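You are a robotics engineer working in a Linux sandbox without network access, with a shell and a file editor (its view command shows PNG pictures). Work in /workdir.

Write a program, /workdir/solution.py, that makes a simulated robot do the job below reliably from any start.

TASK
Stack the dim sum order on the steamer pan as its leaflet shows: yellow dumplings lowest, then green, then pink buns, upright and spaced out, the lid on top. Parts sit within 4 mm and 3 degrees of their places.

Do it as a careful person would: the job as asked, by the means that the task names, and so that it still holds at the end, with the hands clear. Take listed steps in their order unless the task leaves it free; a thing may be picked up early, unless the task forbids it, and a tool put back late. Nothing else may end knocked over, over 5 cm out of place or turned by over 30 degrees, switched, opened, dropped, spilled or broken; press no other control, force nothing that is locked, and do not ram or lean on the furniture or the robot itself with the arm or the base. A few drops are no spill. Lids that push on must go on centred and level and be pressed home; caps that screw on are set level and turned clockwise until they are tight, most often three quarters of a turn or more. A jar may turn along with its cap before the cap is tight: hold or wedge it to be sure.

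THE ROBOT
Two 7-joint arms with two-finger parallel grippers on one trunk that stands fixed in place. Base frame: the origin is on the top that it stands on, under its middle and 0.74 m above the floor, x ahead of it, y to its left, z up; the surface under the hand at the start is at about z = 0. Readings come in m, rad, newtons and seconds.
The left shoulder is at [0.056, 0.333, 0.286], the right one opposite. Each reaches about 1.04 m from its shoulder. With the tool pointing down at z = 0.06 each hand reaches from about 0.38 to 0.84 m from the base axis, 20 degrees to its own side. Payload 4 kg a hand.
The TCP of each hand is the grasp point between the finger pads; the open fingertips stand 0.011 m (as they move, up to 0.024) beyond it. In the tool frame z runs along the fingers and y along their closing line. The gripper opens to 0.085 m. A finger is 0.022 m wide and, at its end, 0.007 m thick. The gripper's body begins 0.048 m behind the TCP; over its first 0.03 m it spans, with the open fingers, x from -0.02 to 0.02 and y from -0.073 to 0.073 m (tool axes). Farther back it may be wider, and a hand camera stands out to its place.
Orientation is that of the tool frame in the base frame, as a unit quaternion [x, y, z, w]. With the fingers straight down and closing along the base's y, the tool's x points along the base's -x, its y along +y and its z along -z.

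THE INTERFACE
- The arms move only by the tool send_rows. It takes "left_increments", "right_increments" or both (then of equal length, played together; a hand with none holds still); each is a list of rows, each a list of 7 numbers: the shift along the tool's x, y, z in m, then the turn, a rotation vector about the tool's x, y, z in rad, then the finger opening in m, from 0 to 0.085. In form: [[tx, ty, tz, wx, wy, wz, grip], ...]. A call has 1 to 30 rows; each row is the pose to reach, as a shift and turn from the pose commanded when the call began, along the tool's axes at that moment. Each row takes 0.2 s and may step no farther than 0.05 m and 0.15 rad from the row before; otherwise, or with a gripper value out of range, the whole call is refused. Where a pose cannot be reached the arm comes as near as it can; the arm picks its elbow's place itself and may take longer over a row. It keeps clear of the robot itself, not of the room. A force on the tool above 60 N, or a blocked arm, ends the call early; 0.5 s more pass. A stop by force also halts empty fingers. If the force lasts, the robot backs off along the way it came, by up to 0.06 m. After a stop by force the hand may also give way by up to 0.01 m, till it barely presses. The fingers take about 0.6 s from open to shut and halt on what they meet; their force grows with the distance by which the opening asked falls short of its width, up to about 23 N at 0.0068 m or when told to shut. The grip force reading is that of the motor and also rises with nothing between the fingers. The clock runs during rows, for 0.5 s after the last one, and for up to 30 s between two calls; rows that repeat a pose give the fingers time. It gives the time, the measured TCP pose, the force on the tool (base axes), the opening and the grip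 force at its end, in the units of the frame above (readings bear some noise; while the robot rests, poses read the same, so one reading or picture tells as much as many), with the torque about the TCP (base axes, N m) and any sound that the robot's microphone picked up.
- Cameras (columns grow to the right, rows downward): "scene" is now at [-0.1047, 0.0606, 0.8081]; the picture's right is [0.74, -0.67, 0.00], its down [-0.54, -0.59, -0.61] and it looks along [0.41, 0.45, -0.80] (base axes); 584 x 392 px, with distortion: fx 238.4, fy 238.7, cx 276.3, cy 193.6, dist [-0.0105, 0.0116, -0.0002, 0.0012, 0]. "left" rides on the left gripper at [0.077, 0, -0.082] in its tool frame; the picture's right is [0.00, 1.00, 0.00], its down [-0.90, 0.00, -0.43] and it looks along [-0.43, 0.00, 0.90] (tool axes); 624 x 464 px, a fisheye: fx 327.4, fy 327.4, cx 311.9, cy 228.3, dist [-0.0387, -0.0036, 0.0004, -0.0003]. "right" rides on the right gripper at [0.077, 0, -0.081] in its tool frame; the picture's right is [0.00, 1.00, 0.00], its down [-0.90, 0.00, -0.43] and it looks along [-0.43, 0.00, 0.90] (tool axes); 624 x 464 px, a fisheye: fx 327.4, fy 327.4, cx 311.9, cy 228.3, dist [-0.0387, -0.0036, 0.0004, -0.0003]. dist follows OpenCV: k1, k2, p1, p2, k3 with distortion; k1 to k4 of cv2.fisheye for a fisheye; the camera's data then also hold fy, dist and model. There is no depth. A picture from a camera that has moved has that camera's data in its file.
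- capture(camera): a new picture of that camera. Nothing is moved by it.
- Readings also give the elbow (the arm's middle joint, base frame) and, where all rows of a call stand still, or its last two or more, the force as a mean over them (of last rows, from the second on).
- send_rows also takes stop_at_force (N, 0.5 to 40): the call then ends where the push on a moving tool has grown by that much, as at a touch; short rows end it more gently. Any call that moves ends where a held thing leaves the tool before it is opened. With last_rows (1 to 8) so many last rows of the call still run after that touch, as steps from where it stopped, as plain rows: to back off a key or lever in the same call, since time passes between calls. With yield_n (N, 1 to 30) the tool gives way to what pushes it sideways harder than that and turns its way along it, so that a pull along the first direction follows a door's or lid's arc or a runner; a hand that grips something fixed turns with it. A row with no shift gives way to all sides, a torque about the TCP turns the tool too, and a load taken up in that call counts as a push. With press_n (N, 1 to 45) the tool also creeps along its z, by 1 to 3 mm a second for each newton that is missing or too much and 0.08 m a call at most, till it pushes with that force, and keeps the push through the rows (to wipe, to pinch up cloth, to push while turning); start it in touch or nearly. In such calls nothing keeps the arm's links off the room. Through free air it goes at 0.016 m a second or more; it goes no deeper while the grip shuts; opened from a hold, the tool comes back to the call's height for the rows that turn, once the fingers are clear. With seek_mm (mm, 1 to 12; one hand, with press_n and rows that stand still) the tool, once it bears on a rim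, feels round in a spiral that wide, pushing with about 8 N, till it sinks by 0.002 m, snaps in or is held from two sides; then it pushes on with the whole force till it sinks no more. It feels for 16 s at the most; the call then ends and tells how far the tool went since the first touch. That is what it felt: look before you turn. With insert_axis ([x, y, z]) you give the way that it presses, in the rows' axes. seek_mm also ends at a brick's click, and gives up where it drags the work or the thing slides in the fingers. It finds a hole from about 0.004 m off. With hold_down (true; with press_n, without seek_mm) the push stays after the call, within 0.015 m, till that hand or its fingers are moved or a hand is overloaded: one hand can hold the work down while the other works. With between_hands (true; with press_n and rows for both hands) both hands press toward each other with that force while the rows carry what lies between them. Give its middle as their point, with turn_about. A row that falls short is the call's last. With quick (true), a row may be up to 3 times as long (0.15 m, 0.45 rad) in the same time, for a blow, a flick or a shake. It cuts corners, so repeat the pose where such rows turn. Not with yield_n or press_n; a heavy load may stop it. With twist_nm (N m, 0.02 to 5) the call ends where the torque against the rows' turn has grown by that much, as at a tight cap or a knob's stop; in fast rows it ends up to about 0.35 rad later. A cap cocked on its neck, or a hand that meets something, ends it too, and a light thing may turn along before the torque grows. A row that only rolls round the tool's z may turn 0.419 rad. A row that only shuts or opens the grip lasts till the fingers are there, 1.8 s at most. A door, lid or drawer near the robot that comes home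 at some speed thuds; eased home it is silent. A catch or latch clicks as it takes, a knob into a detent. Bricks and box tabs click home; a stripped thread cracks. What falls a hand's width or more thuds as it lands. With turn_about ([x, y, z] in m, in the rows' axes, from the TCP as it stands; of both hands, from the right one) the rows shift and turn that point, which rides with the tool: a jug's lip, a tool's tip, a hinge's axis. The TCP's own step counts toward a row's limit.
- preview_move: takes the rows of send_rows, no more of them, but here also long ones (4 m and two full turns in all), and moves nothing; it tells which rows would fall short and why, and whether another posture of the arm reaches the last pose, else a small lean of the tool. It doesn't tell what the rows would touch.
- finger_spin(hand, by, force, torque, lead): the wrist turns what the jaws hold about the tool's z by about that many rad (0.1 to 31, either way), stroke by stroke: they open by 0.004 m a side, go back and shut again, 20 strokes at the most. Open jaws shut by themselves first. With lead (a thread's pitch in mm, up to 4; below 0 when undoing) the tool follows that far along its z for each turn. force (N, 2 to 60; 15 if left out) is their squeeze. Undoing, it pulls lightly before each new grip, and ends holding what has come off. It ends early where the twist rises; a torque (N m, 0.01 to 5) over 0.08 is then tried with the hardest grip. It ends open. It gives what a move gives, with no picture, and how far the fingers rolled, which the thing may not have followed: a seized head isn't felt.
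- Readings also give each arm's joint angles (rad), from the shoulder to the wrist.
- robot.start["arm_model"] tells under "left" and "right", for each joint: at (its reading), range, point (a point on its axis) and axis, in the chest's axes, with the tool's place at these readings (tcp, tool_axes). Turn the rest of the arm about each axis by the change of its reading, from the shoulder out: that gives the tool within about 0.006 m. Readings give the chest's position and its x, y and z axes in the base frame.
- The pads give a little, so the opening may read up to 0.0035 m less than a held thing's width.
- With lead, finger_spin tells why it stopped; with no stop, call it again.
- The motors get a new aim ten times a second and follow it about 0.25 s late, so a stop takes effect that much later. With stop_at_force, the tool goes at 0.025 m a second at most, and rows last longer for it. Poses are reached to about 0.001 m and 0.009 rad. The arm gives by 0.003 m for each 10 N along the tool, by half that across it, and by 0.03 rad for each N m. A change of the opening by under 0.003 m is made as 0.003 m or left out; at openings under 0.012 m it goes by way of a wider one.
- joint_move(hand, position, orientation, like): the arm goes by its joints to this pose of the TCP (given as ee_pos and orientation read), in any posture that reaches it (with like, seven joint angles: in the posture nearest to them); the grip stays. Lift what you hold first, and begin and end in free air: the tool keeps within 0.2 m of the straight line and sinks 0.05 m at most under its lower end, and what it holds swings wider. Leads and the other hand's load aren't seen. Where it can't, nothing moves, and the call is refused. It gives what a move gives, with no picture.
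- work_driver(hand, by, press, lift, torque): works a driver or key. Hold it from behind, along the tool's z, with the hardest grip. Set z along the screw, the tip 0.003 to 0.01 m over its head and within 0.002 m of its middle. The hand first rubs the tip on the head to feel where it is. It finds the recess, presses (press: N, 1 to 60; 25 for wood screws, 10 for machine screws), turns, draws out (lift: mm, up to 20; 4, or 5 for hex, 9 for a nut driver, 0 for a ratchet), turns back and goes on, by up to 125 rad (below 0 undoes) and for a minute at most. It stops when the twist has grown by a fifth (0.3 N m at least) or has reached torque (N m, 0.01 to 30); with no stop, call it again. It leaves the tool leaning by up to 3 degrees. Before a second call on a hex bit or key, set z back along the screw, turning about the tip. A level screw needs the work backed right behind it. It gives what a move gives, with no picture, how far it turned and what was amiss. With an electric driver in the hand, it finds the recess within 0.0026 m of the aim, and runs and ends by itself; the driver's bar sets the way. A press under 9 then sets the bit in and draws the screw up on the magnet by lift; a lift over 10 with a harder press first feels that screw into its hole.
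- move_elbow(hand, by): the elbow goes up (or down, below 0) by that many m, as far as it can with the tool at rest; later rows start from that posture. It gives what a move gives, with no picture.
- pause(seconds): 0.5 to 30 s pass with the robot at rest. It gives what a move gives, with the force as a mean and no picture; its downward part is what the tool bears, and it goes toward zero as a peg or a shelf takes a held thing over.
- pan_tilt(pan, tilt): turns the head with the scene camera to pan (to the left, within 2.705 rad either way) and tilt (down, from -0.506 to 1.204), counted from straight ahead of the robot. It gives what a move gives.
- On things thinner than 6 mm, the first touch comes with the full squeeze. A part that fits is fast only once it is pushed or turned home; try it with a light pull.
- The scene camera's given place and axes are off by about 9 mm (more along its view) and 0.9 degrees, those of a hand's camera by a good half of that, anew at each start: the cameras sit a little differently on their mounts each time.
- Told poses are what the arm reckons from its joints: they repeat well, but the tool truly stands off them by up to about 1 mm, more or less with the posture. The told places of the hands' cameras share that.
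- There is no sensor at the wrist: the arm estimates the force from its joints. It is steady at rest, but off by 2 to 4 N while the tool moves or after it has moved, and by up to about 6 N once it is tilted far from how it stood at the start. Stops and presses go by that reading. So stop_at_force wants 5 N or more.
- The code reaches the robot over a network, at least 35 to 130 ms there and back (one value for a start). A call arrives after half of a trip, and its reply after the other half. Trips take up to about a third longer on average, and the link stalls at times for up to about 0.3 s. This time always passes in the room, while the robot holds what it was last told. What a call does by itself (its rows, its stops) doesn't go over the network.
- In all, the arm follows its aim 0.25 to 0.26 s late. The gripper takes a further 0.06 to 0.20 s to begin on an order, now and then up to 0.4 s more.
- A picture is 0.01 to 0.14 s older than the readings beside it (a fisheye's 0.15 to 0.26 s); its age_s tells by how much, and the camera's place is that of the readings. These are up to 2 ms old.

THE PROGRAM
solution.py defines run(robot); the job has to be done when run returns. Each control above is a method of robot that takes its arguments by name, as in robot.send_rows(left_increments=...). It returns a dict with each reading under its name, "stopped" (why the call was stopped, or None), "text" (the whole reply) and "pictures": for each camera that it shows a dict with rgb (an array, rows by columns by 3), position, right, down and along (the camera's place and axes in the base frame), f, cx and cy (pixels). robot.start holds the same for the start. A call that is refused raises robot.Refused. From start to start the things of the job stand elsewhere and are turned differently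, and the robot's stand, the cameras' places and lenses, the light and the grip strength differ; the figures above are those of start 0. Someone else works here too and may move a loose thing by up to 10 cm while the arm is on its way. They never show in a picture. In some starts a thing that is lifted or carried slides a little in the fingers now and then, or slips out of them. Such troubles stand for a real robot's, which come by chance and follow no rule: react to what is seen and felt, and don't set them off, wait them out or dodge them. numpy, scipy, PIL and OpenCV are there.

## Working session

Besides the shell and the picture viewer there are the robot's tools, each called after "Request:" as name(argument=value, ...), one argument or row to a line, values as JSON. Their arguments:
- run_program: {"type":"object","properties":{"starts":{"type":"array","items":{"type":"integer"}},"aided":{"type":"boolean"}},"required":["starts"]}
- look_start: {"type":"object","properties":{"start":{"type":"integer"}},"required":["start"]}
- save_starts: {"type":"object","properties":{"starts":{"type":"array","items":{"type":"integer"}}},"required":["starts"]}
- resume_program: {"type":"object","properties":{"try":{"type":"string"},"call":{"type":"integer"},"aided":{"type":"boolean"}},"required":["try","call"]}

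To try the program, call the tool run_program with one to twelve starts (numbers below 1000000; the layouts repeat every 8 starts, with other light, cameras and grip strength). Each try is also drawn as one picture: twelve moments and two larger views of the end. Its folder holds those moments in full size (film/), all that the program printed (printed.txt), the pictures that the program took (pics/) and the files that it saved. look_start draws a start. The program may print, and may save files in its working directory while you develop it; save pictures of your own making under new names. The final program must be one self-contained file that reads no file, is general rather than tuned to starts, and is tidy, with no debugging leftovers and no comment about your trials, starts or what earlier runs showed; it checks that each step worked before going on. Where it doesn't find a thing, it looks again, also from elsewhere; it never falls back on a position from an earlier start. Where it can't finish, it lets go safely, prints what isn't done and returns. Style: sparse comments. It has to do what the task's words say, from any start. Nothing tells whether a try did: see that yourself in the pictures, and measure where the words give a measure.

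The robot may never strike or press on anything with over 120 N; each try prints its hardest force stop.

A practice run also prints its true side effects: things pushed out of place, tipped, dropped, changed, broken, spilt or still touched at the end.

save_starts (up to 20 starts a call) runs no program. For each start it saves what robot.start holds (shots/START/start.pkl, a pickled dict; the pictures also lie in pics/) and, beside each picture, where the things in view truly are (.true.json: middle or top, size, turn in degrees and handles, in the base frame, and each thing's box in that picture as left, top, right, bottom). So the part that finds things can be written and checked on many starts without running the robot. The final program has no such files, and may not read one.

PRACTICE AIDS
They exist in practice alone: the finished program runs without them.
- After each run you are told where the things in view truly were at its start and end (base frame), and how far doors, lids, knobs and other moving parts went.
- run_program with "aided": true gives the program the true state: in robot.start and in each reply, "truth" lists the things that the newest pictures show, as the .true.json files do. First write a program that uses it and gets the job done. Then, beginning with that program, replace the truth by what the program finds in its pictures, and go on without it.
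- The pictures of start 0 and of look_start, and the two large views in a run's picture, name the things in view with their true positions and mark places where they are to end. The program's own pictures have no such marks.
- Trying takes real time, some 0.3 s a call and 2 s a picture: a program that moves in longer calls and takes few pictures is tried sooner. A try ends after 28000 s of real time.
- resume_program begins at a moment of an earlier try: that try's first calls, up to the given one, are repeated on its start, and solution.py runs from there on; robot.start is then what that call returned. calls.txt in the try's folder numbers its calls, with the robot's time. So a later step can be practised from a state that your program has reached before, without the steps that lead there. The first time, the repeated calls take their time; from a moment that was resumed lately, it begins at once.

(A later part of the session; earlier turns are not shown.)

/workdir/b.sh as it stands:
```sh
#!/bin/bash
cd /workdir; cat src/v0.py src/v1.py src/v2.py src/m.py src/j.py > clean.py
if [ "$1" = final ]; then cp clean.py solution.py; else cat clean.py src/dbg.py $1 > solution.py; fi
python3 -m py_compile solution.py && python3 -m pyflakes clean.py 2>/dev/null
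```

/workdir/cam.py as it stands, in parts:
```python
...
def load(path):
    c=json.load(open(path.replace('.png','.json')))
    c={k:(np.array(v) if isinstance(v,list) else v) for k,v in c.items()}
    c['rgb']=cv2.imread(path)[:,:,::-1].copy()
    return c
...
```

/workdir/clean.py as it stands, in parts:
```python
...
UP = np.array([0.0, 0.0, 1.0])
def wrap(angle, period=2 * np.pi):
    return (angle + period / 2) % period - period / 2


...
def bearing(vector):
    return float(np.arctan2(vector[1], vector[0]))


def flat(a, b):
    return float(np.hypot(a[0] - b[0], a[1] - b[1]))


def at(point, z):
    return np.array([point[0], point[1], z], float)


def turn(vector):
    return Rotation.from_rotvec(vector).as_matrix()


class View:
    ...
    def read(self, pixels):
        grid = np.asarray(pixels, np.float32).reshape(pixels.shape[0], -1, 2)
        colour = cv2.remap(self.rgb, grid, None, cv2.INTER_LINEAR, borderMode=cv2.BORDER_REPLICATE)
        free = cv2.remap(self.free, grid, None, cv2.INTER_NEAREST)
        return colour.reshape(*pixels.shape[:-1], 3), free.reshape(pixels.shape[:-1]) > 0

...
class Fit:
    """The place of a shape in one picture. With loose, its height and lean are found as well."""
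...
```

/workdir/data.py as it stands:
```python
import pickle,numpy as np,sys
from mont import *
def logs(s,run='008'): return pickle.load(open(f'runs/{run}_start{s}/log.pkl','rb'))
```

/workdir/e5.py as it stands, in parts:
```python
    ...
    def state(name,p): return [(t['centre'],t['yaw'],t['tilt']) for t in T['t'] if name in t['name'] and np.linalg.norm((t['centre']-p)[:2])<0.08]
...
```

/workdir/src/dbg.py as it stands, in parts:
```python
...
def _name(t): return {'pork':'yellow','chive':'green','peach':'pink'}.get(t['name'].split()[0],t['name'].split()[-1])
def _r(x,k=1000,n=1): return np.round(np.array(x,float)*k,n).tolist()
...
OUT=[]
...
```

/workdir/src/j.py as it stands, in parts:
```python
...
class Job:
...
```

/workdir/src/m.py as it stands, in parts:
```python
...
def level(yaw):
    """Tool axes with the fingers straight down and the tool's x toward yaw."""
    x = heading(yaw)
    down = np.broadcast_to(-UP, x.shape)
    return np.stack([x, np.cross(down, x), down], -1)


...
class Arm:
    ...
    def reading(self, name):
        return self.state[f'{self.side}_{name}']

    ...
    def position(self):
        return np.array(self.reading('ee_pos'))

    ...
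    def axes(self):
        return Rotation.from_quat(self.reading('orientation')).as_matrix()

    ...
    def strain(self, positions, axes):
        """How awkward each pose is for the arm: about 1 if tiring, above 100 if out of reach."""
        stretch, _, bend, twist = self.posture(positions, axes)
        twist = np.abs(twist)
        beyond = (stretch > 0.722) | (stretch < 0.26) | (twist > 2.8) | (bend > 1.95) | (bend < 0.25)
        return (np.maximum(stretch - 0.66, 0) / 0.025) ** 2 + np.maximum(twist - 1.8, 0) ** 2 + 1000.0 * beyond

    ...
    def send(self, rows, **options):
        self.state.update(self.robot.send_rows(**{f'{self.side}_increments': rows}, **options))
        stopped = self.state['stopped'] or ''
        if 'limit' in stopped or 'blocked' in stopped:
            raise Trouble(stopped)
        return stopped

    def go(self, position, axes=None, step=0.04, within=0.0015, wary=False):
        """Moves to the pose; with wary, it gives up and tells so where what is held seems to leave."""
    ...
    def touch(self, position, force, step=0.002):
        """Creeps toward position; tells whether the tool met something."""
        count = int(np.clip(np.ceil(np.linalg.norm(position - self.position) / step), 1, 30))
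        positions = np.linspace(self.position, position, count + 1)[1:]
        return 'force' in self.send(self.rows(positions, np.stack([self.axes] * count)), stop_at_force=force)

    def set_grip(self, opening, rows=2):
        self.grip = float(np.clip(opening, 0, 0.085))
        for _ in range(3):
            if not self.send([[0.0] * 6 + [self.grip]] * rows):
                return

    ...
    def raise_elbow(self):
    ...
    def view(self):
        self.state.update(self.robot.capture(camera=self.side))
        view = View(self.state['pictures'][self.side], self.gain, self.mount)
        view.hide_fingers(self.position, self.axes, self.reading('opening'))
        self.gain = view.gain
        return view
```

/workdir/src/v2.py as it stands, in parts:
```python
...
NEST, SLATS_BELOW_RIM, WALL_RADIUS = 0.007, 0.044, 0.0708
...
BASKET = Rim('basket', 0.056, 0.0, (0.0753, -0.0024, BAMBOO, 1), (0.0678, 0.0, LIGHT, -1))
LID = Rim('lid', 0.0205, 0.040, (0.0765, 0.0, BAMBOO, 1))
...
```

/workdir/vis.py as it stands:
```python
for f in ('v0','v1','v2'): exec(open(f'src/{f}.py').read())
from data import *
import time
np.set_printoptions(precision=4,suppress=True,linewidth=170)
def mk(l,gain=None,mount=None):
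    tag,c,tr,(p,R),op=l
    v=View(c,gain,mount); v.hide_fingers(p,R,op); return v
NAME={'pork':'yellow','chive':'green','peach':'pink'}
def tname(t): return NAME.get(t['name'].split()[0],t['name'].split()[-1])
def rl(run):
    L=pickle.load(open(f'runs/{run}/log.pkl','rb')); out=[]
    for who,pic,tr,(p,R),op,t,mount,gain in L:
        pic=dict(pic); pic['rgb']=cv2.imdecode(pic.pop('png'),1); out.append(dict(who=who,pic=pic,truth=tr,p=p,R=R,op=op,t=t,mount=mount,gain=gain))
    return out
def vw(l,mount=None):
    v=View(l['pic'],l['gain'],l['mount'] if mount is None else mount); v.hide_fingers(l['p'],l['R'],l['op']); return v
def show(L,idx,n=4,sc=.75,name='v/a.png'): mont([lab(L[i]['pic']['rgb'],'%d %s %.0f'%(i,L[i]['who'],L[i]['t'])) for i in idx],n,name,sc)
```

View /workdir/v/a.png

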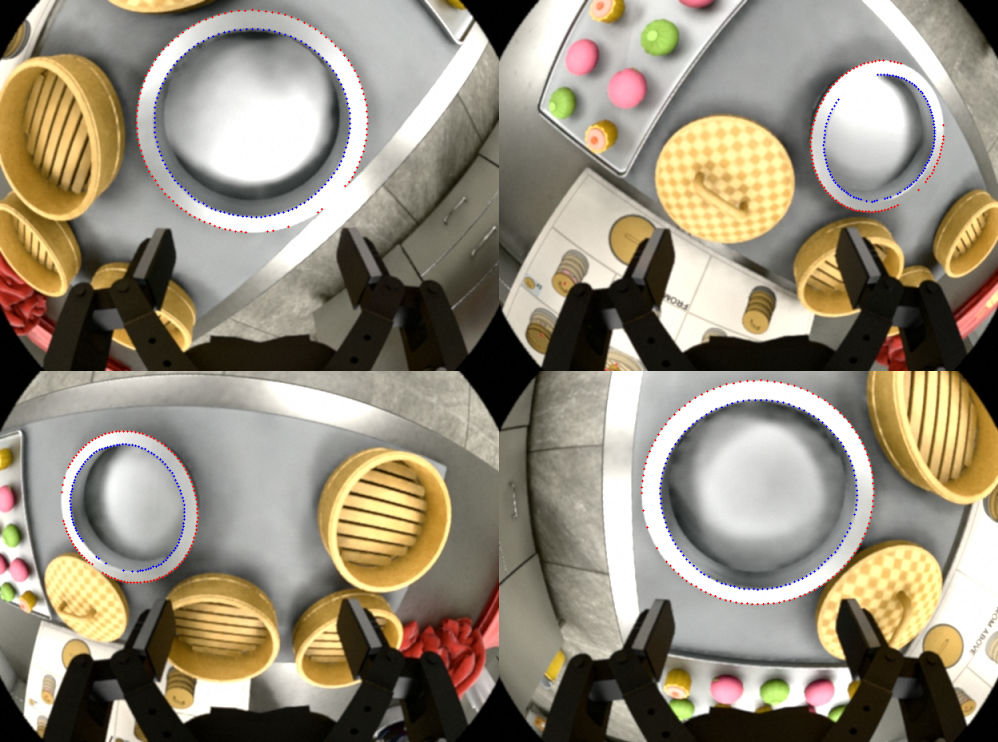

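```bash
cd /workdir && cat > ev.py <<'E'
import pickle,sys,glob,numpy as np,re
N={'pork':'y','chive':'g','peach':'p'}
def ev(d):
    L=pickle.load(open(d+'/log.pkl','rb')); S={}; F={}
    for who,pic,tr,(p,R),op,t,mount,gain in L:
        cur={}
        for u in tr or []:
            n=N.get(u['name'].split()[0],u['name'].split()[-1]); c=np.array(u['centre'])*1e3
            k='pan' if n=='pan' else {73:'b1',122:'b2',171:'b3',222:'lid'}.get(round(c[2])) if n in('basket','lid') else None
            if k and (k=='pan' or 'pan' in S and np.hypot(*(c[:2]-S['pan'][0]))<20): S[k]=(c[:2],u['yaw'])
            if n in 'ygp' and 'pan' in S and np.hypot(*(c[:2]-S['pan'][0]))<70 and abs(c[2]-{'y':71,'g':122,'p':173}[n])<3: cur.setdefault(n,[]).append((c[:2],u['tilt']))
        for n,v in cur.items():
            if len(v)>=len(F.get(n,[])): F[n]=v
    if 'pan' not in S: return 'no truth'
    P,Y=S['pan']; o=[]
    for k in('b1','b2','b3','lid'):
        if k in S: o.append('%s(%+d,%+d|%+d)'%(k,*np.round(S[k][0]-P),(S[k][1]-Y+90)%180-90))
    for n,b,A in(('y','b1',(45,135,225,315)),('g','b2',(90,210,330)),('p','b3',(90,210,330))):
        if n in F and b in S:
            e=[]
            for C,y in((P,Y),S[b]):
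                y=Y+(y-Y+90)%180-90; a=np.radians(y+np.array(A)); sl=C+34.3*np.c_[np.cos(a),np.sin(a)]
                e.append(max(np.linalg.norm(sl-c,axis=1).min() for c,_ in F[n]))
            o.append('%s%d %.1f/%.1f t%d'%(n,len(F[n]),*e,max(t for _,t in F[n])))
    return ' '.join(o)
for r in sys.argv[1:]:
    for d in sorted(glob.glob(f'runs/{r}_*'),key=lambda d:int(re.findall(r'start(\d+)',d)[0])):
        try: print(d[5:].ljust(14),ev(d))
        except Exception as e: print(d,repr(e))
E
python3 ev.py 012 021
```

```text
012_start8     b1(+0,+0|+1) y4 2.1/2.3 t0
012_start10    b1(+0,+0|+0) y4 9.0/9.0 t93
012_start36    b1(+1,-1|+1) b2(+0,+0|-1) b3(+1,+1|+0) lid(+1,+2|+0) y4 1.8/2.0 t0 g3 1.0/1.0 t0 p3 1.5/1.5 t0
012_start38    b1(+1,+0|+0) b2(+0,+0|+0) b3(+0,+1|+0) lid(-1,+0|+0) y4 1.4/1.4 t0 g3 2.0/2.0 t0 p3 1.1/0.9 t0
012_start39    no truth
012_start41    b1(+2,+1|+0) b2(+1,+0|+0) b3(+1,+0|+1) lid(+0,+1|+0) y4 2.6/1.3 t0 g3 1.7/1.6 t0 p3 0.8/1.3 t0
012_start43    b1(+0,+0|+0) b2(+0,+1|-2) b3(-1,+2|+1) lid(-1,+1|+0) y4 1.0/1.0 t0 g3 2.0/2.5 t0 p3 1.2/3.0 t0
021_start8     b1(+0,+2|-1) b2(-1,+4|-1) b3(+0,+4|+1) lid(-1,+3|+1) y4 3.6/1.8 t0 g3 4.0/1.6 t0 p3 4.2/2.5 t0
021_start10    b1(-1,+1|-3) b2(+0,+2|-1) b3(+1,+3|+0) lid(+0,+1|+0) y4 3.5/1.7 t0 g3 2.7/0.9 t0 p3 2.9/1.8 t0
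021_start39    b1(+1,+0|+0) b2(+0,+1|-2) b3(-1,+1|+0) lid(-1,+1|+1) y4 1.6/2.5 t0 g3 2.1/2.4 t0 p3 1.0/2.0 t0
021_start47    b1(+1,-1|-1) b2(+2,+0|-1) b3(+2,+0|-1) lid(+1,+0|-1) y4 2.1/2.3 t0 g3 2.1/1.6 t0 p3 2.1/1.0 t0
021_start48    b1(+1,+1|-1) b2(+1,-1|+0) b3(+1,+1|+0) lid(+1,+2|+1) y4 2.4/1.8 t0 g3 2.1/3.0 t0 p3 1.2/1.1 t0
021_start49    b1(+0,-1|+0) y4 1.9/2.6 t0
021_start50    b1(+0,+1|+0) b2(+0,+1|-1) b3(-1,+1|-1) lid(+0,-1|+0) y4 1.8/1.3 t0 g3 1.8/1.7 t0 p3 1.5/2.3 t0
021_start51    b1(+0,+0|-1) b2(+1,+1|-1) b3(+1,+0|+0) lid(+0,+1|+0) y4 1.6/1.9 t0 g3 1.5/1.8 t0 p3 1.6/2.5 t0
021_start52    b1(+1,+1|-1) b2(+0,+2|-2) b3(+0,+3|+0) lid(+0,+2|-1) y4 1.9/2.1 t0 g3 2.5/1.6 t0 p3 2.7/1.3 t0
021_start54    b1(+0,-1|+2) b2(+1,+0|-1) b3(-1,+1|+0) lid(-1,+0|-1) y4 9.2/7.5 t0 g3 0.7/2.2 t0 p3 1.6/1.0 t0
```

```bash
cd /workdir && python3 - <<'E'
import pickle,numpy as np
L=pickle.load(open('runs/021_start54/log.pkl','rb')); last=None
for i,(who,pic,tr,(p,R),op,t,mount,gain) in enumerate(L):
    y=[(*np.round(np.array(u['centre'])*1e3).astype(int).tolist(),int(u['yaw'])) for u in tr or [] if 'pork' in u['name'] and .06<u['centre'][2]<.08]
    if y and t>150: print(i,who,round(t),np.round(p,3),y if y!=last else '')
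    last=y
E
grep -v elbow runs/021_start54/notes.txt | cut -c1-200 | head -12
```

```text
25 move_dumpling/new 152 [0.596 0.432 0.153] 
26 set_down/move_dumpling 154 [0.597 0.431 0.123] 
27 look/look_at_stack 162 [0.628 0.378 0.209] [(636, 378, 71, 5), (644, 425, 71, 176), (596, 432, 71, -81)]
28 move_dumpling/new 166 [0.471 0.672 0.102] 
29 move_dumpling/new 167 [0.471 0.671 0.075] 
30 move_dumpling/new 175 [0.471 0.672 0.093] 
31 move_dumpling/new 180 [0.588 0.384 0.153] 
32 set_down/move_dumpling 182 [0.588 0.384 0.122] 
33 look/look_at_stack 192 [0.593 0.387 0.209] [(636, 378, 71, 5), (644, 425, 71, 176), (596, 432, 71, -81), (587, 383, 71, 156)]
34 look/locate_part 194 [0.573 0.125 0.187] 
35 pick_part/new 196 [0.582 0.197 0.111] 
36 pick_part/new 200 [0.581 0.197 0.066] 
37 carry_part/stack_part 204 [0.588 0.345 0.188] 
38 look/stack_part 217 [0.586 0.4   0.258] 
39 pick_part/new 219 [0.616 0.335 0.192] 
40 pick_part/new 224 [0.616 0.334 0.148] 
41 carry_part/stack_part 228 [0.571 0.453 0.188] 
42 look/stack_part 240 [0.586 0.401 0.257] [(637, 376, 71, 13), (641, 424, 71, 180), (588, 427, 71, -74), (586, 379, 71, 162)]
43 move_dumpling/new 243 [0.722 0.704 0.104] 
44 move_dumpling/new 245 [0.714 0.698 0.076] 
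45 move_dumpling/new 254 [0.725 0.703 0.094] 
46 move_dumpling/new 259 [0.635 0.427 0.202] 
47 set_down/move_dumpling 261 [0.631 0.424 0.173] 
48 look/look_at_stack 271 [0.601 0.378 0.257] 
49 move_dumpling/new 275 [0.592 0.65  0.103] 
50 move_dumpling/new 277 [0.591 0.65  0.077] 
51 move_dumpling/new 284 [0.594 0.651 0.094] 
52 move_dumpling/new 290 [0.627 0.372 0.201] 
53 set_down/move_dumpling 291 [0.627 0.374 0.171] 
54 look/look_at_stack 299 [0.605 0.432 0.259] 
55 move_dumpling/new 303 [0.483 0.744 0.102] 
56 move_dumpling/new 304 [0.484 0.745 0.075] 
57 move_dumpling/new 314 [0.485 0.745 0.093] 
58 move_dumpling/new 320 [0.582 0.409 0.2  ] 
59 set_down/move_dumpling 322 [0.582 0.41  0.171] 
60 look/look_at_stack 330 [0.587 0.408 0.258] 
61 look/locate_part 333 [0.407 0.165 0.186] 
62 pick_part/new 335 [0.461 0.206 0.11 ] 
63 pick_part/new 339 [0.461 0.206 0.066] 
64 carry_part/stack_part 344 [0.551 0.385 0.298] 
65 look/stack_part 357 [0.592 0.423 0.307] 
66 move_dumpling/new 361 [0.653 0.642 0.104] 
67 move_dumpling/new 363 [0.647 0.644 0.079] 
68 move_dumpling/new 370 [0.654 0.643 0.094] 
69 move_dumpling/new 377 [0.626 0.375 0.251] 
70 set_down/move_dumpling 378 [0.626 0.378 0.222] 
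71 look/look_at_stack 386 [0.603 0.433 0.306] 
72 move_dumpling/new 390 [0.541 0.736 0.104] 
73 move_dumpling/new 391 [0.535 0.738 0.079] 
74 move_dumpling/new 400 [0.542 0.736 0.094] 
75 move_dumpling/new 406 [0.636 0.431 0.251] 
76 set_down/move_dumpling 408 [0.634 0.428 0.222] 
77 look/look_at_stack 418 [0.597 0.381 0.307] 
78 move_dumpling/new 423 [0.533 0.662 0.102] 
79 move_dumpling/new 424 [0.533 0.662 0.078] 
80 move_dumpling/new 431 [0.533 0.661 0.092] 
81 move_dumpling/new 437 [0.581 0.41  0.249] 
82 set_down/move_dumpling 439 [0.581 0.409 0.22 ] 
83 look/look_at_stack 447 [0.585 0.408 0.307] 
84 look/locate_part 449 [0.455 0.518 0.15 ] 
85 pick_part/new 452 [0.483 0.522 0.121] 
86 pick_part/new 457 [0.482 0.522 0.075] 
87 carry_part/stack_part 464 [0.489 0.38  0.355] 
88 look/stack_part 478 [0.607 0.375 0.32 ] 
  35.2 mount left [-3.5, -0.6, 0.1, -1.2, 2.1, 0.9] 15
  35.2 survey dir 81.0 pan [615.7, 404.3, 52.0] 14 pics 5
  70.0 STACKED basket [1.0, 1.4, 49.0] -0.6 true-est [0.2, -0.7, -0.0] yaw 81.0 tilt 0
 191.6 filled yellow [0.8, 2.0, 1.1, 0.7] ['[-0.0, -0.2, -0.0]', '[-1.4, -1.3, -0.0]', '[-0.4, 1.3, -0.0]', '[0.1, 0.4, -0.0]']
 200.3   loose basket ([-1.3, -2.1, -2.5], [-0.1, 1.2], 80.2, 's0.81') true-est [-0.1, 1.7, 2.5] yaw 80.0 tilt 0
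 204.2   loose basket ([-0.0, -1.5, -3.0], [-0.2, 1.4], 82.2, 's0.90') true-est [0.4, 2.0, 3.1] yaw 81.0 tilt 0
 240.0 STACKED basket [1.3, 0.1, 98.0] -0.5 true-est [0.4, -0.2, -0.0] yaw 80.0 tilt 0
 330.1 filled green [0.2, 0.8, 1.4] ['[-0.2, -0.7, 0.5]', '[-0.3, -0.3, 0.5]', '[-0.6, -0.0, 0.5]']
 357.0 STACKED basket [-1.1, 0.5, 147.0] -0.1 true-est [0.7, 0.1, 0.0] yaw 81.0 tilt 0
 446.6 filled pink [0.4, 0.7, 0.3] ['[0.8, 0.3, 0.5]', '[-0.4, 0.6, 0.5]', '[0.3, -0.0, 0.5]']
 478.1 STACKED lid [-0.0, -0.0, 160.5] -0.6 true-est [-0.5, -0.1, -0.0] yaw 80.0 tilt 0
```

```bash
cd /workdir && awk '$2>188 && $2<243' runs/021_start54/calls.txt | tr '\n' ';' | sed 's/send_rows/S/g; s/ s / /g'; cat > e14.py <<'E'

def run(robot):
    job=Job(robot); arm=job.arm=job.arms[0]
    arm.go([.56,.33,.33],arm.axes,within=.01); arm.view()
    T=lambda n:[u for u in job.state['truth'] if _name(u)==n]
    P=np.array(T('pan')[0]['centre']); Y=np.radians(T('pan')[0]['yaw'])
    def snap():
        b=sorted([u for u in T('basket') if flat(u['centre'],P)<.02],key=lambda u:u['centre'][2])
        ys=[u for u in T('yellow') if flat(u['centre'],P)<.07]
        f=lambda u:'%+d,%+d,%d|%+d'%(*np.round((np.array(u['centre'])-at(P,0))*1e3),u['yaw']-np.degrees(Y))+('t%d'%u['tilt'] if u['tilt'] else '')
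        return ' '.join(map(f,b)),' '.join(map(f,ys))
    last=[snap()]; print(len(T('basket')),last[0])
    def note(tag):
        s=snap()
        if s!=last[0]: OUT.append('%s %s %s'%(tag,s[0],'Y '+s[1] if s[1]!=last[0][1] else ''))
        last[0]=s
    B=np.array([.600,.128,.068]); A=level(np.radians(15)); off=A[:,1]*WALL_RADIUS*(1 if A[1,1]>0 else -1)-.002*UP
    A=min((level(np.radians(15)),level(np.radians(195))),key=lambda a:arm.strain(B+off,a))
    arm.grip=.03; arm.go(B+off+.12*UP,A); arm.raise_elbow(); arm.go(B+off,A,.015); arm.set_grip(0,3); arm.go(B+off+.13*UP,A,.02)
    S=at(P,.150)+off
    def down(d,tag,force=True):
        arm.go(S+d+.027*UP,A,.025); note(tag+' over'); arm.go(S+d+.011*UP,A,.008,within=.0006); note(tag+' 11')
        r=arm.touch(S+d-.003*UP,6); note(tag+' touch'); OUT.append('   %s %s %s'%(r,_r(arm.position-S-d),arm.reading('contact_force')))
        arm.set_grip(.022,3); note(tag+' open')
    try:
      for k,(d,e) in enumerate([((0,0),(0,0)),((0,0),(0,1.5)),((0,0),(0,-1.5)),((2,0),(0,0)),((0,2),(0,0)),((0,-2),(0,-1.5)),((-3,0),(0,0)),((0,3),(0,1)),((0,0),(0,0))]):
        d=np.array([*d,0])*1e-3; e=np.array([*e,0])*1e-3; OUT.append('--- %s %s'%(_r(d),_r(e)))
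        down(d,'')
        arm.go(S+d+e,A); arm.set_grip(.03); note('regrip pose'); arm.set_grip(0,3); note('shut')
        arm.go(arm.position+.03*UP,step=.012,within=.004); note('lift')
    except Trouble as t: print(t)
    open('notes.txt','w').write('\n'.join(OUT)+'\n')
E
./b.sh e14.py
```

```text
144 188.3 S;145 190.2 S;146 191.6 S;147 191.7 capture;148 194.3 S;149 194.4 capture;150 196.0 S;151 196.1 capture;152 198.7 S;153 200.3 S;154 200.3 capture;155 202.0 S;156 204.2 S;157 204.2 capture;158 206.5 S;159 207.9 S;160 208.7 S;161 209.5 S;162 210.2 S;163 212.2 S;164 213.5 S;165 215.1 S;166 216.7 S;167 216.7 capture;168 219.3 S;169 219.3 capture;170 222.5 S;171 224.1 S;172 224.1 capture;173 225.8 S;174 227.8 S;175 227.9 capture;176 230.2 S;177 231.6 S;178 232.3 S;179 233.1 S;180 235.2 S;181 236.6 S;182 238.3 S;183 240.0 S;184 240.1 capture;
```

Request:
resume_program(
  try="021_start54",
  call=146,
  aided=true,
)

```text
start 54: the program ran to its end; ended at 319 s after 97 calls; force stops 0; side effects: dimsum basket1 is still touched; picture: runs/022_start54/film.png
truly, at the start (base frame, m): dim sum basket middle [0.6, 0.128, 0.04], turned 81.0 degrees; pork dumpling middle [0.717, 0.632, 0.03], turned 81.0 degrees; pork dumpling middle [0.668, 0.715, 0.03], turned 131.0 degrees; pork dumpling middle [0.606, 0.725, 0.03], turned -179.0 degrees; pork dumpling middle [0.472, 0.671, 0.03], turned -129.0 degrees; dim sum basket middle [0.426, 0.146, 0.04], turned 81.0 degrees; chive dumpling middle [0.729, 0.705, 0.032], turned 81.0 degrees; chive dumpling middle [0.595, 0.652, 0.032], turned 131.0 degrees; chive dumpling middle [0.484, 0.744, 0.032], turned -179.0 degrees; dim sum basket middle [0.454, 0.319, 0.04], turned 81.0 degrees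; peach bun middle [0.656, 0.642, 0.034], turned 81.0 degrees; peach bun middle [0.533, 0.661, 0.034], turned 131.0 degrees; peach bun middle [0.545, 0.734, 0.034], turned -179.0 degrees; dim sum lid middle [0.483, 0.522, 0.042], turned 81.0 degrees; folded staff t-shirt middle [0.433, -0.367, 0.029], turned 82.0 degrees; folded staff t-shirt middle [0.439, -0.362, 0.01], turned 80.0 degrees
truly, at the end (base frame, m): dim sum basket middle [0.615, 0.404, 0.152], turned 78.0 degrees; pork dumpling middle [0.636, 0.377, 0.071], turned 0.0 degrees; pork dumpling middle [0.645, 0.425, 0.071], turned 171.0 degrees; pork dumpling middle [0.597, 0.432, 0.071], turned -85.0 degrees; pork dumpling middle [0.587, 0.383, 0.071], turned 152.0 degrees; dim sum basket middle [0.426, 0.146, 0.04], turned 81.0 degrees; chive dumpling middle [0.729, 0.705, 0.032], turned 81.0 degrees; chive dumpling middle [0.595, 0.652, 0.032], turned 131.0 degrees; chive dumpling middle [0.484, 0.744, 0.032], turned -179.0 degrees; dim sum basket middle [0.615, 0.405, 0.073], turned 79.0 degrees; peach bun middle [0.656, 0.642, 0.034], turned 81.0 degrees; peach bun middle [0.533, 0.661, 0.034], turned 131.0 degrees; peach bun middle [0.545, 0.734, 0.034], turned -179.0 degrees; dim sum lid middle [0.483, 0.522, 0.042], turned 81.0 degrees; steamer pan middle [0.616, 0.404, 0.032], turned 81.0 degrees; dim sum board middle [0.557, 0.414, 0.006], turned 81.0 degrees
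3 ('+1,+1,73|+0', '+20,-26,71|-76 +28,+21,71|+95 -20,+28,71|-162 -29,-21,71|+75')
```

```bash
cd /workdir && grep -v "^ over\|^ 11" runs/022_start54/notes.txt | cut -c1-150
```

```text
--- [0.0, 0.0, 0.0] [0.0, 0.0, 0.0]
 touch +1,+1,73|+0 -1,+0,122|+0 
   False [0.6, -0.4, 0.4] [-0.4, 0.0, 7.6]
shut +1,+1,73|+0 -1,+0,122|-1 
lift +1,+1,73|+0 -1,+0,152|-1 
--- [0.0, 0.0, 0.0] [0.0, 1.5, 0.0]
 touch +1,+1,73|+0 +0,+0,122|-1 
   True [0.3, 0.4, -0.2] [-3.5, -2.2, 2.3]
 open +0,-1,73|-2 -1,+0,122|-1 Y +20,-27,71|-77 +28,+20,71|+94 -20,+27,71|-163 -29,-22,71|+74
shut +0,+0,73|-2 +0,+2,122|-1 Y +20,-27,71|-77 +28,+21,71|+94 -20,+27,71|-163 -29,-22,71|+74
lift +0,+0,73|-2 +0,+2,152|-1 Y +20,-26,71|-77 +28,+21,71|+94 -20,+27,71|-163 -29,-22,71|+74
--- [0.0, 0.0, 0.0] [0.0, -1.5, 0.0]
 touch +0,+0,73|-2 -1,+0,122|-1 
   True [-0.1, 0.2, 0.1] [0.5, -1.2, 1.6]
shut +0,-1,73|-2 -1,-2,122|-1 Y +20,-27,71|-77 +28,+20,71|+94 -20,+27,71|-163 -29,-22,71|+74
lift +0,-1,73|-2 -1,-2,152|-2 
--- [2.0, 0.0, 0.0] [0.0, 0.0, 0.0]
 touch +0,-1,73|-2 +2,+0,122|-1 
   True [0.1, 0.0, -0.1] [0.2, -0.7, 2.7]
lift +0,-1,73|-2 +1,+0,152|-1 
--- [0.0, 2.0, 0.0] [0.0, 0.0, 0.0]
 touch +0,+0,73|-2 +0,+2,122|-2 Y +20,-26,71|-77 +28,+21,71|+94 -20,+27,71|-163 -29,-22,71|+74
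   True [0.3, 0.0, -0.1] [1.3, -0.3, 3.3]
shut +0,+0,73|-2 -1,+2,122|-2 Y +20,-26,71|-77 +28,+21,71|+94 -20,+28,71|-163 -29,-21,71|+74
lift -1,+1,73|-2 -1,+2,152|-2 Y +19,-26,71|-77 +28,+22,71|+94 -21,+28,71|-163 -30,-21,71|+74
--- [0.0, -2.0, 0.0] [0.0, -1.5, 0.0]
 touch -1,+1,73|-2 -1,-2,122|-2 Y +19,-26,71|-77 +28,+21,71|+94 -21,+28,71|-163 -30,-21,71|+74
   True [0.0, 0.3, 0.1] [1.6, -1.1, 2.6]
shut +1,-2,73|-4 +0,-3,123|-2t1 Y +21,-30,71|-82 +31,+17,71|+89 -17,+26,71|-167 -28,-23,71|+70
lift +1,-2,73|-4 -1,-4,154|-2t1 Y +21,-30,71|-82 +31,+17,71|+89 -17,+25,71|-167 -29,-23,71|+70
--- [-3.0, 0.0, 0.0] [0.0, 0.0, 0.0]
 touch -2,+0,73|-3 -4,+0,122|-2 Y +19,-29,71|-81 +28,+18,71|+89 -20,+26,71|-166 -30,-23,71|+71
   False [0.1, 0.0, -1.4] [0.3, -0.6, 5.5]
 open -2,+0,73|-3 -3,+0,122|-2 
shut -2,+0,73|-3 -4,+0,122|-3 
lift -2,+0,73|-3 -5,+0,152|-3 Y +19,-29,71|-81 +28,+19,71|+90 -20,+26,71|-166 -30,-22,71|+71
--- [0.0, 3.0, 0.0] [0.0, 1.0, 0.0]
 touch -1,+0,73|-3 -1,+3,122|-3 Y +19,-28,71|-81 +28,+19,71|+90 -20,+27,71|-166 -30,-22,71|+71
   True [0.1, 0.0, -0.3] [2.1, 0.7, 3.0]
 open -2,+1,73|-3 -1,+3,122|-3 Y +19,-28,71|-81 +28,+19,71|+89 -20,+27,71|-166 -30,-22,71|+71
shut -1,+2,73|-2 -1,+4,122|-2 Y +19,-27,71|-81 +28,+20,71|+90 -20,+28,71|-166 -30,-21,71|+71
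lift -1,+2,73|-2 -1,+4,152|-2 Y +20,-26,71|-80 +29,+21,71|+90 -19,+28,71|-166 -29,-20,71|+71
--- [0.0, 0.0, 0.0] [0.0, 0.0, 0.0]
 touch -1,+2,73|-2 -1,+0,122|-3 Y +20,-26,71|-80 +29,+21,71|+90 -19,+28,71|-166 -29,-21,71|+71
   False [0.1, -0.1, -0.4] [1.3, -3.6, 6.6]
 open -1,+2,73|-2 +0,+0,122|-3 
shut -1,+1,73|-2 +0,-1,122|-3 Y +20,-27,71|-81 +29,+21,71|+90 -19,+28,71|-166 -29,-21,71|+71
lift -1,+1,73|-2 -1,+0,152|-3 
```

```bash
cd /workdir && cat > t21.py <<'E'
exec(open('vis.py').read()); exec(open('src/m.py').read())
import sys,glob
from multiprocessing import Pool
def one(run):
    L=rl(run); out=[]
    for i,l in enumerate(L):
        if not l['who'].startswith('carry_part') or not L[i-1]['who'].startswith('pick'): continue
        k=L[i-1]; sh=BASKET if l['op']<.0073 and any(tname(u)=='basket' and abs(flat(u['centre'],k['p'])-.071)<.005 and abs(u['centre'][2]+.026-k['p'][2])<.004 for u in k['truth']) else LID
        def tr(l):
            u=[u for u in l['truth'] if tname(u)==sh.name and flat(u['centre'],l['p'])<.08 and abs(u['centre'][2]+.03-l['p'][2])<.015]
            return (np.array(u[0]['centre'])+(.028 if sh is BASKET else -.0095)*UP,np.radians(u[0]['yaw']),u[0]['tilt']) if u else None
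        t0,t1,tc=tr(k),tr(l),None
        if not(t0 and t1): continue
        v0,v1=vw(k),vw(l); Y={BASKET:slats,LID:handle}[sh]
        def m(v,c,loose,R,t):
            f=Fit(v,sh,c,(.005,.0025,.0012),loose=loose); y=Y(f)
            return [*((f.centre-t[0])@R*1e3),np.degrees(wrap(y-t[1],np.pi/2)) if y is not None else np.nan,*np.degrees((f.axes[:,2]@R)[:2]),f.support,f.visible]
        c1=l['p']+l['R']@((t0[0]-k['p'])@k['R'])
        slide=[*((t1[0]-c1)@l['R']*1e3),np.degrees(wrap(t1[1]-t0[1]-bearing(l['R'][:,0])+bearing(k['R'][:,0]),np.pi/2)),t1[2],0,0,0]
        out.append((run,sh.name,np.sign(((t0[0]-k['p'])@k['R'])[1]),np.degrees(wrap(t0[1]-bearing(k['R'][:,0]),np.pi)),np.array([m(v0,t0[0],0,k['R'],t0),m(v0,t0[0],1,k['R'],t0),m(v1,c1,0,l['R'],t1),m(v1,c1,1,l['R'],t1),slide])))
    return out
R=sum(Pool(4).map(one,[d[5:] for r in sys.argv[1:] for d in sorted(glob.glob(f'runs/{r}_*'))]),[])
pickle.dump(R,open('v/t21.pkl','wb'))
for n in('basket','lid'):
    A=np.array([r[4] for r in R if r[1]==n]); print(n,len(A))
    for nm,X in(('rest',A[:,0]),('loose0',A[:,1]),('fixed1',A[:,2]),('loose1',A[:,3]),('dloose',A[:,3]-A[:,1]),('dfixed',A[:,2]-A[:,0]),('slide',A[:,4])):
        print(' %-7s mean'%nm,np.nanmean(X,0).round(1)[:6],'sd',np.nanstd(X,0).round(1)[:6],'max',np.nanmax(abs(X),0).round(1)[:6],np.nanmin(X,0).round(2)[6:])
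E
nproc; python3 t21.py 012 021
```

```text
2
basket 52
 rest    mean [-0.2 -0.1 -0.   0.   0.1  0. ] sd [0.5 0.6 0.  0.4 0.2 0.1] max [1.4 1.6 0.  1.1 0.5 0.4] [0.73 0.42]
 loose0  mean [-0.5  0.4  1.5  0.3  0.2 -0.7] sd [0.5 1.2 0.8 0.6 0.4 1.1] max [1.6 2.7 3.  1.4 1.  2.1] [0.76 0.42]
 fixed1  mean [-0.3 -0.1 -0.   0.5  0.   0. ] sd [0.5 0.6 0.6 0.6 0.2 0.2] max [1.6 1.8 2.5 1.3 0.5 0.4] [0.69 0.42]
 loose1  mean [-0.5  0.5  1.8  0.8  0.2 -0.7] sd [0.5 1.3 0.9 0.7 0.4 1.3] max [1.6 2.8 3.6 2.1 2.  2.5] [0.79 0.44]
 dloose  mean [-0.   0.1  0.4  0.4  0.   0. ] sd [0.4 0.6 0.6 0.6 0.4 0.5] max [1.  1.6 2.1 1.5 2.1 1.1] [-0.09 -0.01]
 dfixed  mean [-0.  -0.  -0.   0.4 -0.   0. ] sd [0.4 0.5 0.6 0.6 0.2 0.2] max [1.3 1.3 2.5 1.5 0.5 0.4] [-0.28 -0.01]
 slide   mean [ 0.1 -0.1  0.   0.1  0.1  0. ] sd [0.5 0.5 0.6 0.4 0.3 0. ] max [1.3 1.2 2.5 1.  2.  0. ] [0. 0.]
lid 13
 rest    mean [-0.6 -0.1  0.   0.  -0.   0.1] sd [0.5 0.3 0.  0.3 0.2 0.2] max [1.3 0.7 0.  0.6 0.4 0.4] [1.  0.7]
 loose0  mean [-0.5 -0.1  0.8  0.1  0.2  0. ] sd [0.5 0.3 0.3 0.3 0.2 0.2] max [1.2 0.7 1.3 0.6 0.6 0.4] [1.  0.7]
 fixed1  mean [-0.6 -0.2 -1.  -0.2 -0.1  0.1] sd [0.7 0.5 2.6 0.7 0.2 0.1] max [1.5 1.3 9.8 1.8 0.3 0.3] [0.44 0.7 ]
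 loose1  mean [-0.6 -0.   0.2 -0.3  0.4  0.4] sd [0.7 0.5 1.8 0.9 0.4 0.9] max [1.4 1.2 5.6 2.7 1.8 3.4] [0.7 0.7]
 dloose  mean [-0.1  0.1 -0.7 -0.4  0.2  0.3] sd [0.4 0.6 1.8 0.8 0.5 0.9] max [0.6 1.2 6.9 2.6 1.9 3.3] [-0.3  -0.01]
 dfixed  mean [-0.1 -0.1 -1.  -0.3 -0.1 -0. ] sd [0.4 0.5 2.6 0.6 0.2 0.1] max [0.7 1.2 9.8 1.8 0.6 0.2] [-0.56 -0.01]
 slide   mean [0.2 0.1 1.  0.1 0.3 0. ] sd [0.5 0.5 2.6 0.2 0.8 0. ] max [1.2 1.  9.8 0.7 3.  0. ] [0. 0.]
```

```bash
cd /workdir && python3 - <<'E'
import pickle,numpy as np
np.set_printoptions(suppress=True,linewidth=170,precision=1)
R=pickle.load(open('v/t21.pkl','rb'))
for r in R:
    A=r[4]; d=A[3]-A[1]
    if abs(A[4,:3]).max()>1.4 or A[4,4]>0 or abs(d[:3]).max()>1.4 or abs(d[3:6]).max()>1.3: print(r[0],r[1],r[2],round(r[3]),'slide',A[4,:5],'dloose',d[:6],A[2,6].round(2))
B=sorted([(r[2]*r[3],r[2]*r[4][0,3],r[2]*r[4][2,3]) for r in R if r[1]=='basket']); B=np.array(B)
for lo in range(-90,90,20):
    m=(B[:,0]>=lo)&(B[:,0]<lo+20)
    if m.any(): print(lo,m.sum(),B[m,1:].mean(0),B[m,1:].std(0))
E
```

```text
012_start36 basket 1.0 71 slide [ 0.5 -0.2  0.5 -0.3  0. ] dloose [-0.7  0.3  0.6  1.4 -0.1 -0.8] 0.75
012_start38 lid 1.0 0 slide [1.2 0.8 9.8 0.  3. ] dloose [ 0.2  1.1 -6.9 -2.6  1.9  3.3] 0.44
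012_start41 basket -1.0 -5 slide [ 0.7 -0.3  0.4 -0.2  1. ] dloose [-0.4 -0.   0.1  0.8  0.2 -0.2] 0.85
012_start43 basket 1.0 -3 slide [ 0.4  0.6  0.1 -0.1  0. ] dloose [-0.1  0.1  1.4  1.  -0.5 -0.2] 0.9
021_start47 basket -1.0 -3 slide [ 0.4 -0.1 -0.6  0.3  0. ] dloose [-0.3 -0.5  2.1  0.1 -0.9  0.3] 0.77
021_start48 basket 1.0 67 slide [ 0.6 -0.2 -0.3 -0.6  0. ] dloose [-0.4  0.8  0.4  1.5  0.1 -0.1] 0.9
021_start50 basket 1.0 71 slide [-0.7 -0.   0.1 -0.5  0. ] dloose [ 0.4  0.1  0.6  1.5 -0.1 -0.3] 0.78
021_start52 basket 1.0 71 slide [-0.2 -0.8  0.6 -0.1  0. ] dloose [ 0.1  1.6  0.8  1.4  0.1 -0.9] 0.81
021_start54 lid 1.0 0 slide [ 0.3 -0.2  0.2  0.1  1. ] dloose [-0.3  0.3 -0.   0.4 -0.1  0.1] 0.99
021_start8 basket -1.0 80 slide [ 0.5 -0.8 -2.5  0.3  2. ] dloose [1.  0.4 1.  0.5 2.1 0.8] 0.69
-90 11 [ 0.1 -0.2] [0.3 0.6]
-70 11 [ 0.  -0.2] [0.4 0.5]
-10 12 [-0.3  0.1] [0.4 0.8]
10 1 [-0.1  0.6] [0. 0.]
50 11 [0.1 0.4] [0.3 0.8]
70 6 [-0.1  0.9] [0.3 0.2]
```

```bash
cd /workdir && cat > e15.py <<'E'

def run(robot):
    job=Job(robot); arm=job.arm=job.arms[0]; rng=np.random.default_rng(1)
    arm.go([.56,.33,.33],arm.axes,within=.01); arm.view()
    T=lambda n:[u for u in job.state['truth'] if _name(u)==n]
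    P=np.array(T('pan')[0]['centre']); Y=np.radians(T('pan')[0]['yaw'])
    def snap():
        b=sorted([u for u in T('basket') if flat(u['centre'],P)<.02],key=lambda u:u['centre'][2])
        ys=[u for u in T('yellow') if flat(u['centre'],P)<.07]
        return np.array([[*(np.array(u['centre'])-at(P,0))*1e3,u['yaw']] for u in b+ys])
    B=np.array([.600,.128,.068]); A=level(np.radians(15)); off=A[:,1]*WALL_RADIUS*(1 if A[1,1]>0 else -1)-.002*UP
    A=min((level(np.radians(15)),level(np.radians(195))),key=lambda a:arm.strain(B+off,a))
    arm.grip=.03; arm.go(B+off+.12*UP,A); arm.raise_elbow(); arm.go(B+off,A,.015); arm.set_grip(0,3); arm.go(B+off+.13*UP,A,.02)
    S=at(P,.150)+off; arm.go(S+.027*UP,A,.025); REC=[]
    try:
      for k in range(60):
        v=k%5; s=snap(); d=at(s[0,:2]*.5-s[1,:2]+rng.normal(0,.5,2),0)*1e-3
        Rz=turn((Y-np.radians(s[1,3]))*UP); c=at(P[:2]+s[1,:2]*1e-3,0); A=Rz@level(bearing(arm.axes[:,0])); G=at(c+Rz@(arm.position-c)+d,S[2])
        arm.go(G+.011*UP,A,.008,within=.0006); r=[snap()]
        if v<2: arm.touch(G-.003*UP,6)
        else: arm.touch(G+[.0007,.0007,.0018][v-2]*UP,6)
        z=arm.position[2]-G[2]; F=arm.reading('contact_force')
        if v==1: arm.send([[0,0,-.0012-(0 if job.state['stopped'] else z+.003),0,0,0,0]])
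        r.append(snap())
        if v==3: arm.set_grip(.0125,2)
        arm.set_grip(.022,3); r.append(snap())
        arm.go(G,A,.005,within=.0006)
        if k%2: arm.set_grip(.0125,2)
        arm.set_grip(0,3); r.append(snap())
        arm.go(arm.position+.014*UP,step=.006,within=.004); r.append(snap()); REC.append((v,k%2,z,F,np.array(r)))
    except Trouble as t: print(t)
    pickle.dump(REC,open('rec.pkl','wb'))
E
./b.sh e15.py; cat > t22.py <<'E'
import pickle,sys,glob,numpy as np
np.set_printoptions(suppress=True,linewidth=170,precision=1)
R=pickle.load(open(glob.glob(f'runs/{sys.argv[1]}_*/rec.pkl')[0],'rb'))
def ch(r,i):
    d=r[4][i+1]-r[4][i]; d[:,3]=(d[:,3]+180)%360-180; lo=d[[0,2,3,4,5]].mean(0)
    return [np.hypot(*lo[:2]),abs(lo[3]),np.hypot(*d[1,:2]),abs(d[1,3])]
for v in range(5):
    Q=[r for r in R if r[0]==v]; print('V',v,len(Q),'z',np.mean([r[2] for r in Q]).round(4),'Fz',np.array([r[3][2] for r in Q]))
    for i,n in enumerate(('down','open')): X=np.array([ch(r,i) for r in Q]); print('   ',n,X.mean(0),X.max(0))
for m in(0,1):
    for i,n in((2,'shut'),(3,'lift')): X=np.array([ch(r,i) for r in R if r[1]==m]); print(m,n,X.mean(0),X.max(0))
print(R[0][4][0].T,'\n',R[-1][4][-1].T)
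E
```

```text
(no output)
```

Request:
resume_program(
  try="021_start54",
  call=146,
  aided=true,
)

```text
start 54: the program ran to its end; ended at 549 s after 317 calls; force stops 1, the hardest at 60 N; side effects: dimsum basket1 is still touched; picture: runs/023_start54/film.png
truly, at the start (base frame, m): dim sum basket middle [0.6, 0.128, 0.04], turned 81.0 degrees; pork dumpling middle [0.717, 0.632, 0.03], turned 81.0 degrees; pork dumpling middle [0.668, 0.715, 0.03], turned 131.0 degrees; pork dumpling middle [0.606, 0.725, 0.03], turned -179.0 degrees; pork dumpling middle [0.472, 0.671, 0.03], turned -129.0 degrees; dim sum basket middle [0.426, 0.146, 0.04], turned 81.0 degrees; chive dumpling middle [0.729, 0.705, 0.032], turned 81.0 degrees; chive dumpling middle [0.595, 0.652, 0.032], turned 131.0 degrees; chive dumpling middle [0.484, 0.744, 0.032], turned -179.0 degrees; dim sum basket middle [0.454, 0.319, 0.04], turned 81.0 degrees; peach bun middle [0.656, 0.642, 0.034], turned 81.0 degrees; peach bun middle [0.533, 0.661, 0.034], turned 131.0 degrees; peach bun middle [0.545, 0.734, 0.034], turned -179.0 degrees; dim sum lid middle [0.483, 0.522, 0.042], turned 81.0 degrees; folded staff t-shirt middle [0.433, -0.367, 0.029], turned 82.0 degrees; folded staff t-shirt middle [0.439, -0.362, 0.01], turned 80.0 degrees
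truly, at the end (base frame, m): dim sum basket middle [0.618, 0.404, 0.122], turned 81.0 degrees; pork dumpling middle [0.648, 0.365, 0.071], turned 0.0 degrees; pork dumpling middle [0.657, 0.419, 0.071], turned 175.0 degrees; pork dumpling middle [0.605, 0.424, 0.071], turned -75.0 degrees; pork dumpling middle [0.595, 0.37, 0.071], turned 152.0 degrees; dim sum basket middle [0.426, 0.146, 0.04], turned 81.0 degrees; chive dumpling middle [0.729, 0.705, 0.032], turned 81.0 degrees; chive dumpling middle [0.595, 0.652, 0.032], turned 131.0 degrees; chive dumpling middle [0.484, 0.744, 0.032], turned -179.0 degrees; dim sum basket middle [0.616, 0.405, 0.073], turned 81.0 degrees; peach bun middle [0.656, 0.642, 0.034], turned 81.0 degrees; peach bun middle [0.533, 0.661, 0.034], turned 131.0 degrees; peach bun middle [0.545, 0.734, 0.034], turned -179.0 degrees; dim sum lid middle [0.483, 0.522, 0.042], turned 81.0 degrees; steamer pan middle [0.616, 0.404, 0.032], turned 81.0 degrees; dim sum board middle [0.557, 0.414, 0.006], turned 81.0 degrees
stopped in row 3 (left hand): the force on the tool passed its limit at 60 N (the readings are from after the stop); the commanded pose is now the measured one
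```

```bash
cd /workdir && python3 t22.py 023
```

```text
V 0 6 z 0.0001 Fz [2.  4.6 4.7 2.  4.4 3.5]
    down [0.  0.  0.7 0. ] [0.  0.  1.4 0. ]
    open [0. 0. 0. 0.] [0. 0. 0. 0.]
V 1 6 z -0.0002 Fz [3.9 1.8 2.9 1.5 4.  0. ]
    down [0.9 2.4 1.  0. ] [ 4.4 13.4  1.4  0. ]
    open [0.  0.  0.4 0.3] [0.  0.  1.4 1. ]
V 2 6 z 0.0004 Fz [1.8 1.8 2.1 1.7 2.  1.6]
    down [0.  0.  1.2 0. ] [0. 0. 2. 0.]
    open [0.2 0.  0.9 0. ] [0.8 0.2 3.2 0. ]
V 3 5 z 0.0006 Fz [2.3 1.8 1.1 2.4 0.8]
    down [0.  0.  0.7 0. ] [0.  0.  1.4 0. ]
    open [0.  0.  0.2 0. ] [0. 0. 1. 0.]
V 4 5 z 0.0016 Fz [2.1 0.7 1.7 3.3 0. ]
    down [0.  0.  0.8 0. ] [0.  0.  1.4 0. ]
    open [0.  0.  0.6 0.4] [0.  0.  2.2 1. ]
0 shut [0.  0.  0.4 0.2] [0.  0.  1.4 1. ]
0 lift [0.  0.  0.3 0.1] [0.4 0.  1.4 1. ]
1 shut [0.2 0.4 0.5 0.1] [0.9 4.6 3.2 1. ]
1 lift [0.  0.  0.3 0.1] [0.  0.  1.4 1. ]
[[  1.   0.  20.  28. -20. -29.]
 [  1.   0. -26.  21.  28. -21.]
 [ 73. 133.  71.  71.  71.  71.]
 [ 81.  81.   5. 176. -81. 156.]] 
 [[  1.   0.  24.  36. -14. -27.]
 [  0.   0. -33.  14.  24. -25.]
 [ 73. 135.  71.  71.  71.  71.]
 [ 77.  81.   0. 167. -85. 142.]]
```

```bash
cd /workdir && tail -14 runs/023_start54/calls.txt | tr '\n' ';'; python3 - <<'E'
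import pickle,numpy as np
np.set_printoptions(suppress=True,linewidth=200,precision=0)
R=pickle.load(open('runs/023_start54/rec.pkl','rb')); print(len(R))
f=lambda s:'%+d,%+d,%d|%d'%tuple(np.round(s))
for k,r in enumerate(R):
    d=np.abs(np.diff(r[4],axis=0)); 
    if d[:,[0,2,3,4,5]].max()>0.5 or d[1:3,1,:2].max()>1.5 or k==len(R)-1: print(k,'V',r[0],r[1],'z %.1f'%(r[2]*1e3),r[3],' > '.join(f(s[0])+' '+f(s[1]) for s in r[4]))
E
```

```text
450 535.2 s send_rows;451 536.5 s send_rows;452 538.1 s send_rows;453 538.9 s send_rows;454 539.6 s send_rows;455 540.4 s send_rows;456 541.9 s send_rows;457 543.3 s send_rows;458 544.7 s send_rows;459 545.4 s send_rows;460 546.2 s send_rows;461 546.9 s send_rows;462 547.7 s send_rows;463 549.2 s send_rows;28
1 V 1 1 z -0.1 [1.1, -1.5, 3.9] +1,+1,73|81 +1,+0,133|81 > +1,+1,73|81 +0,-1,123|81 > +1,+1,73|81 +0,+0,122|80 > +1,+1,73|81 +0,+0,122|80 > +1,+1,73|81 +0,+0,137|80
3 V 3 1 z 0.5 [0.4, -1.9, 2.3] +1,+1,73|81 +0,+0,133|81 > +1,+1,73|81 +0,+1,123|81 > +1,+1,73|81 +0,+1,122|81 > +1,+1,73|80 +0,+1,122|81 > +1,+1,73|80 +0,+1,136|81
4 V 4 0 z 1.5 [1.2, 0.0, 2.1] +1,+1,73|80 +1,+1,133|81 > +1,+1,73|80 +0,+0,124|81 > +1,+1,73|80 +2,+1,122|81 > +1,+1,73|80 +2,+1,122|80 > +1,+1,73|80 +1,+0,136|80
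6 V 1 0 z -0.6 [0.5, -0.7, 1.8] +1,+1,73|80 +0,+0,133|81 > +1,+1,73|80 +1,+0,123|81 > +1,+1,73|80 +1,+0,122|81 > +1,+1,73|80 +0,+0,122|81 > +1,+1,73|80 +0,+0,136|81
7 V 2 1 z 0.1 [2.1, -0.1, 1.8] +1,+1,73|80 +0,+0,133|81 > +1,+1,73|80 +0,+1,122|81 > +1,+1,73|80 +0,+1,122|81 > +1,+1,73|80 +0,+1,122|81 > +1,+1,73|80 +0,+1,136|81
9 V 4 1 z 1.1 [1.4, 1.8, 0.7] +1,+1,73|80 +0,+1,133|81 > +1,+1,73|80 -1,+0,123|81 > +1,+1,73|80 -1,+0,122|82 > +1,+1,73|80 -1,+0,122|81 > +1,+1,73|80 -1,+0,136|81
12 V 2 0 z 0.0 [1.8, 2.2, 2.1] +1,+1,73|80 -1,+0,134|81 > +1,+1,73|80 -1,-1,123|81 > +1,+1,73|80 -1,-1,122|81 > +1,+1,73|80 -1,-1,122|80 > +0,+1,73|80 -1,-1,136|80
17 V 2 1 z -0.1 [-0.2, -0.5, 1.7] +0,+1,73|80 +0,+1,134|81 > +0,+1,73|80 +1,+1,122|81 > +1,+0,73|80 +2,-2,122|81 > +0,+0,73|80 +1,+1,122|81 > +0,+0,73|80 +0,+2,136|81
21 V 1 1 z 0.0 [-0.1, 0.2, 4.0] +0,+0,73|80 +1,+1,132|81 > +1,+1,73|80 +0,+0,124|81 > +1,+1,73|80 +0,+0,122|80 > +1,+1,73|80 +0,+0,122|80 > +1,+1,73|80 +0,+0,136|80
23 V 3 1 z 0.4 [0.4, 0.1, 0.8] +1,+1,73|80 +0,-1,132|81 > +1,+1,73|80 +0,+0,123|81 > +1,+1,73|80 +0,+0,122|81 > +2,+0,73|84 +0,-1,122|81 > +2,+0,73|84 +1,+0,137|81
26 V 1 0 z -0.4 [0.4, -0.8, 0.0] +2,+0,73|84 +1,+0,133|81 > +1,+1,73|77 +1,+0,127|81 > +1,+1,73|77 +2,+1,122|81 > +1,+1,73|77 +2,+0,122|81 > +1,+1,73|77 +2,+0,136|81
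27 V 2 1 z 0.7 [1.9, 1.1, 1.6] +1,+1,73|77 +1,+0,133|81 > +1,+1,73|77 +0,+0,122|81 > +1,+0,73|77 +1,-2,122|81 > +1,+0,73|77 +0,+0,122|81 > +1,+0,73|77 +0,+0,135|81
```

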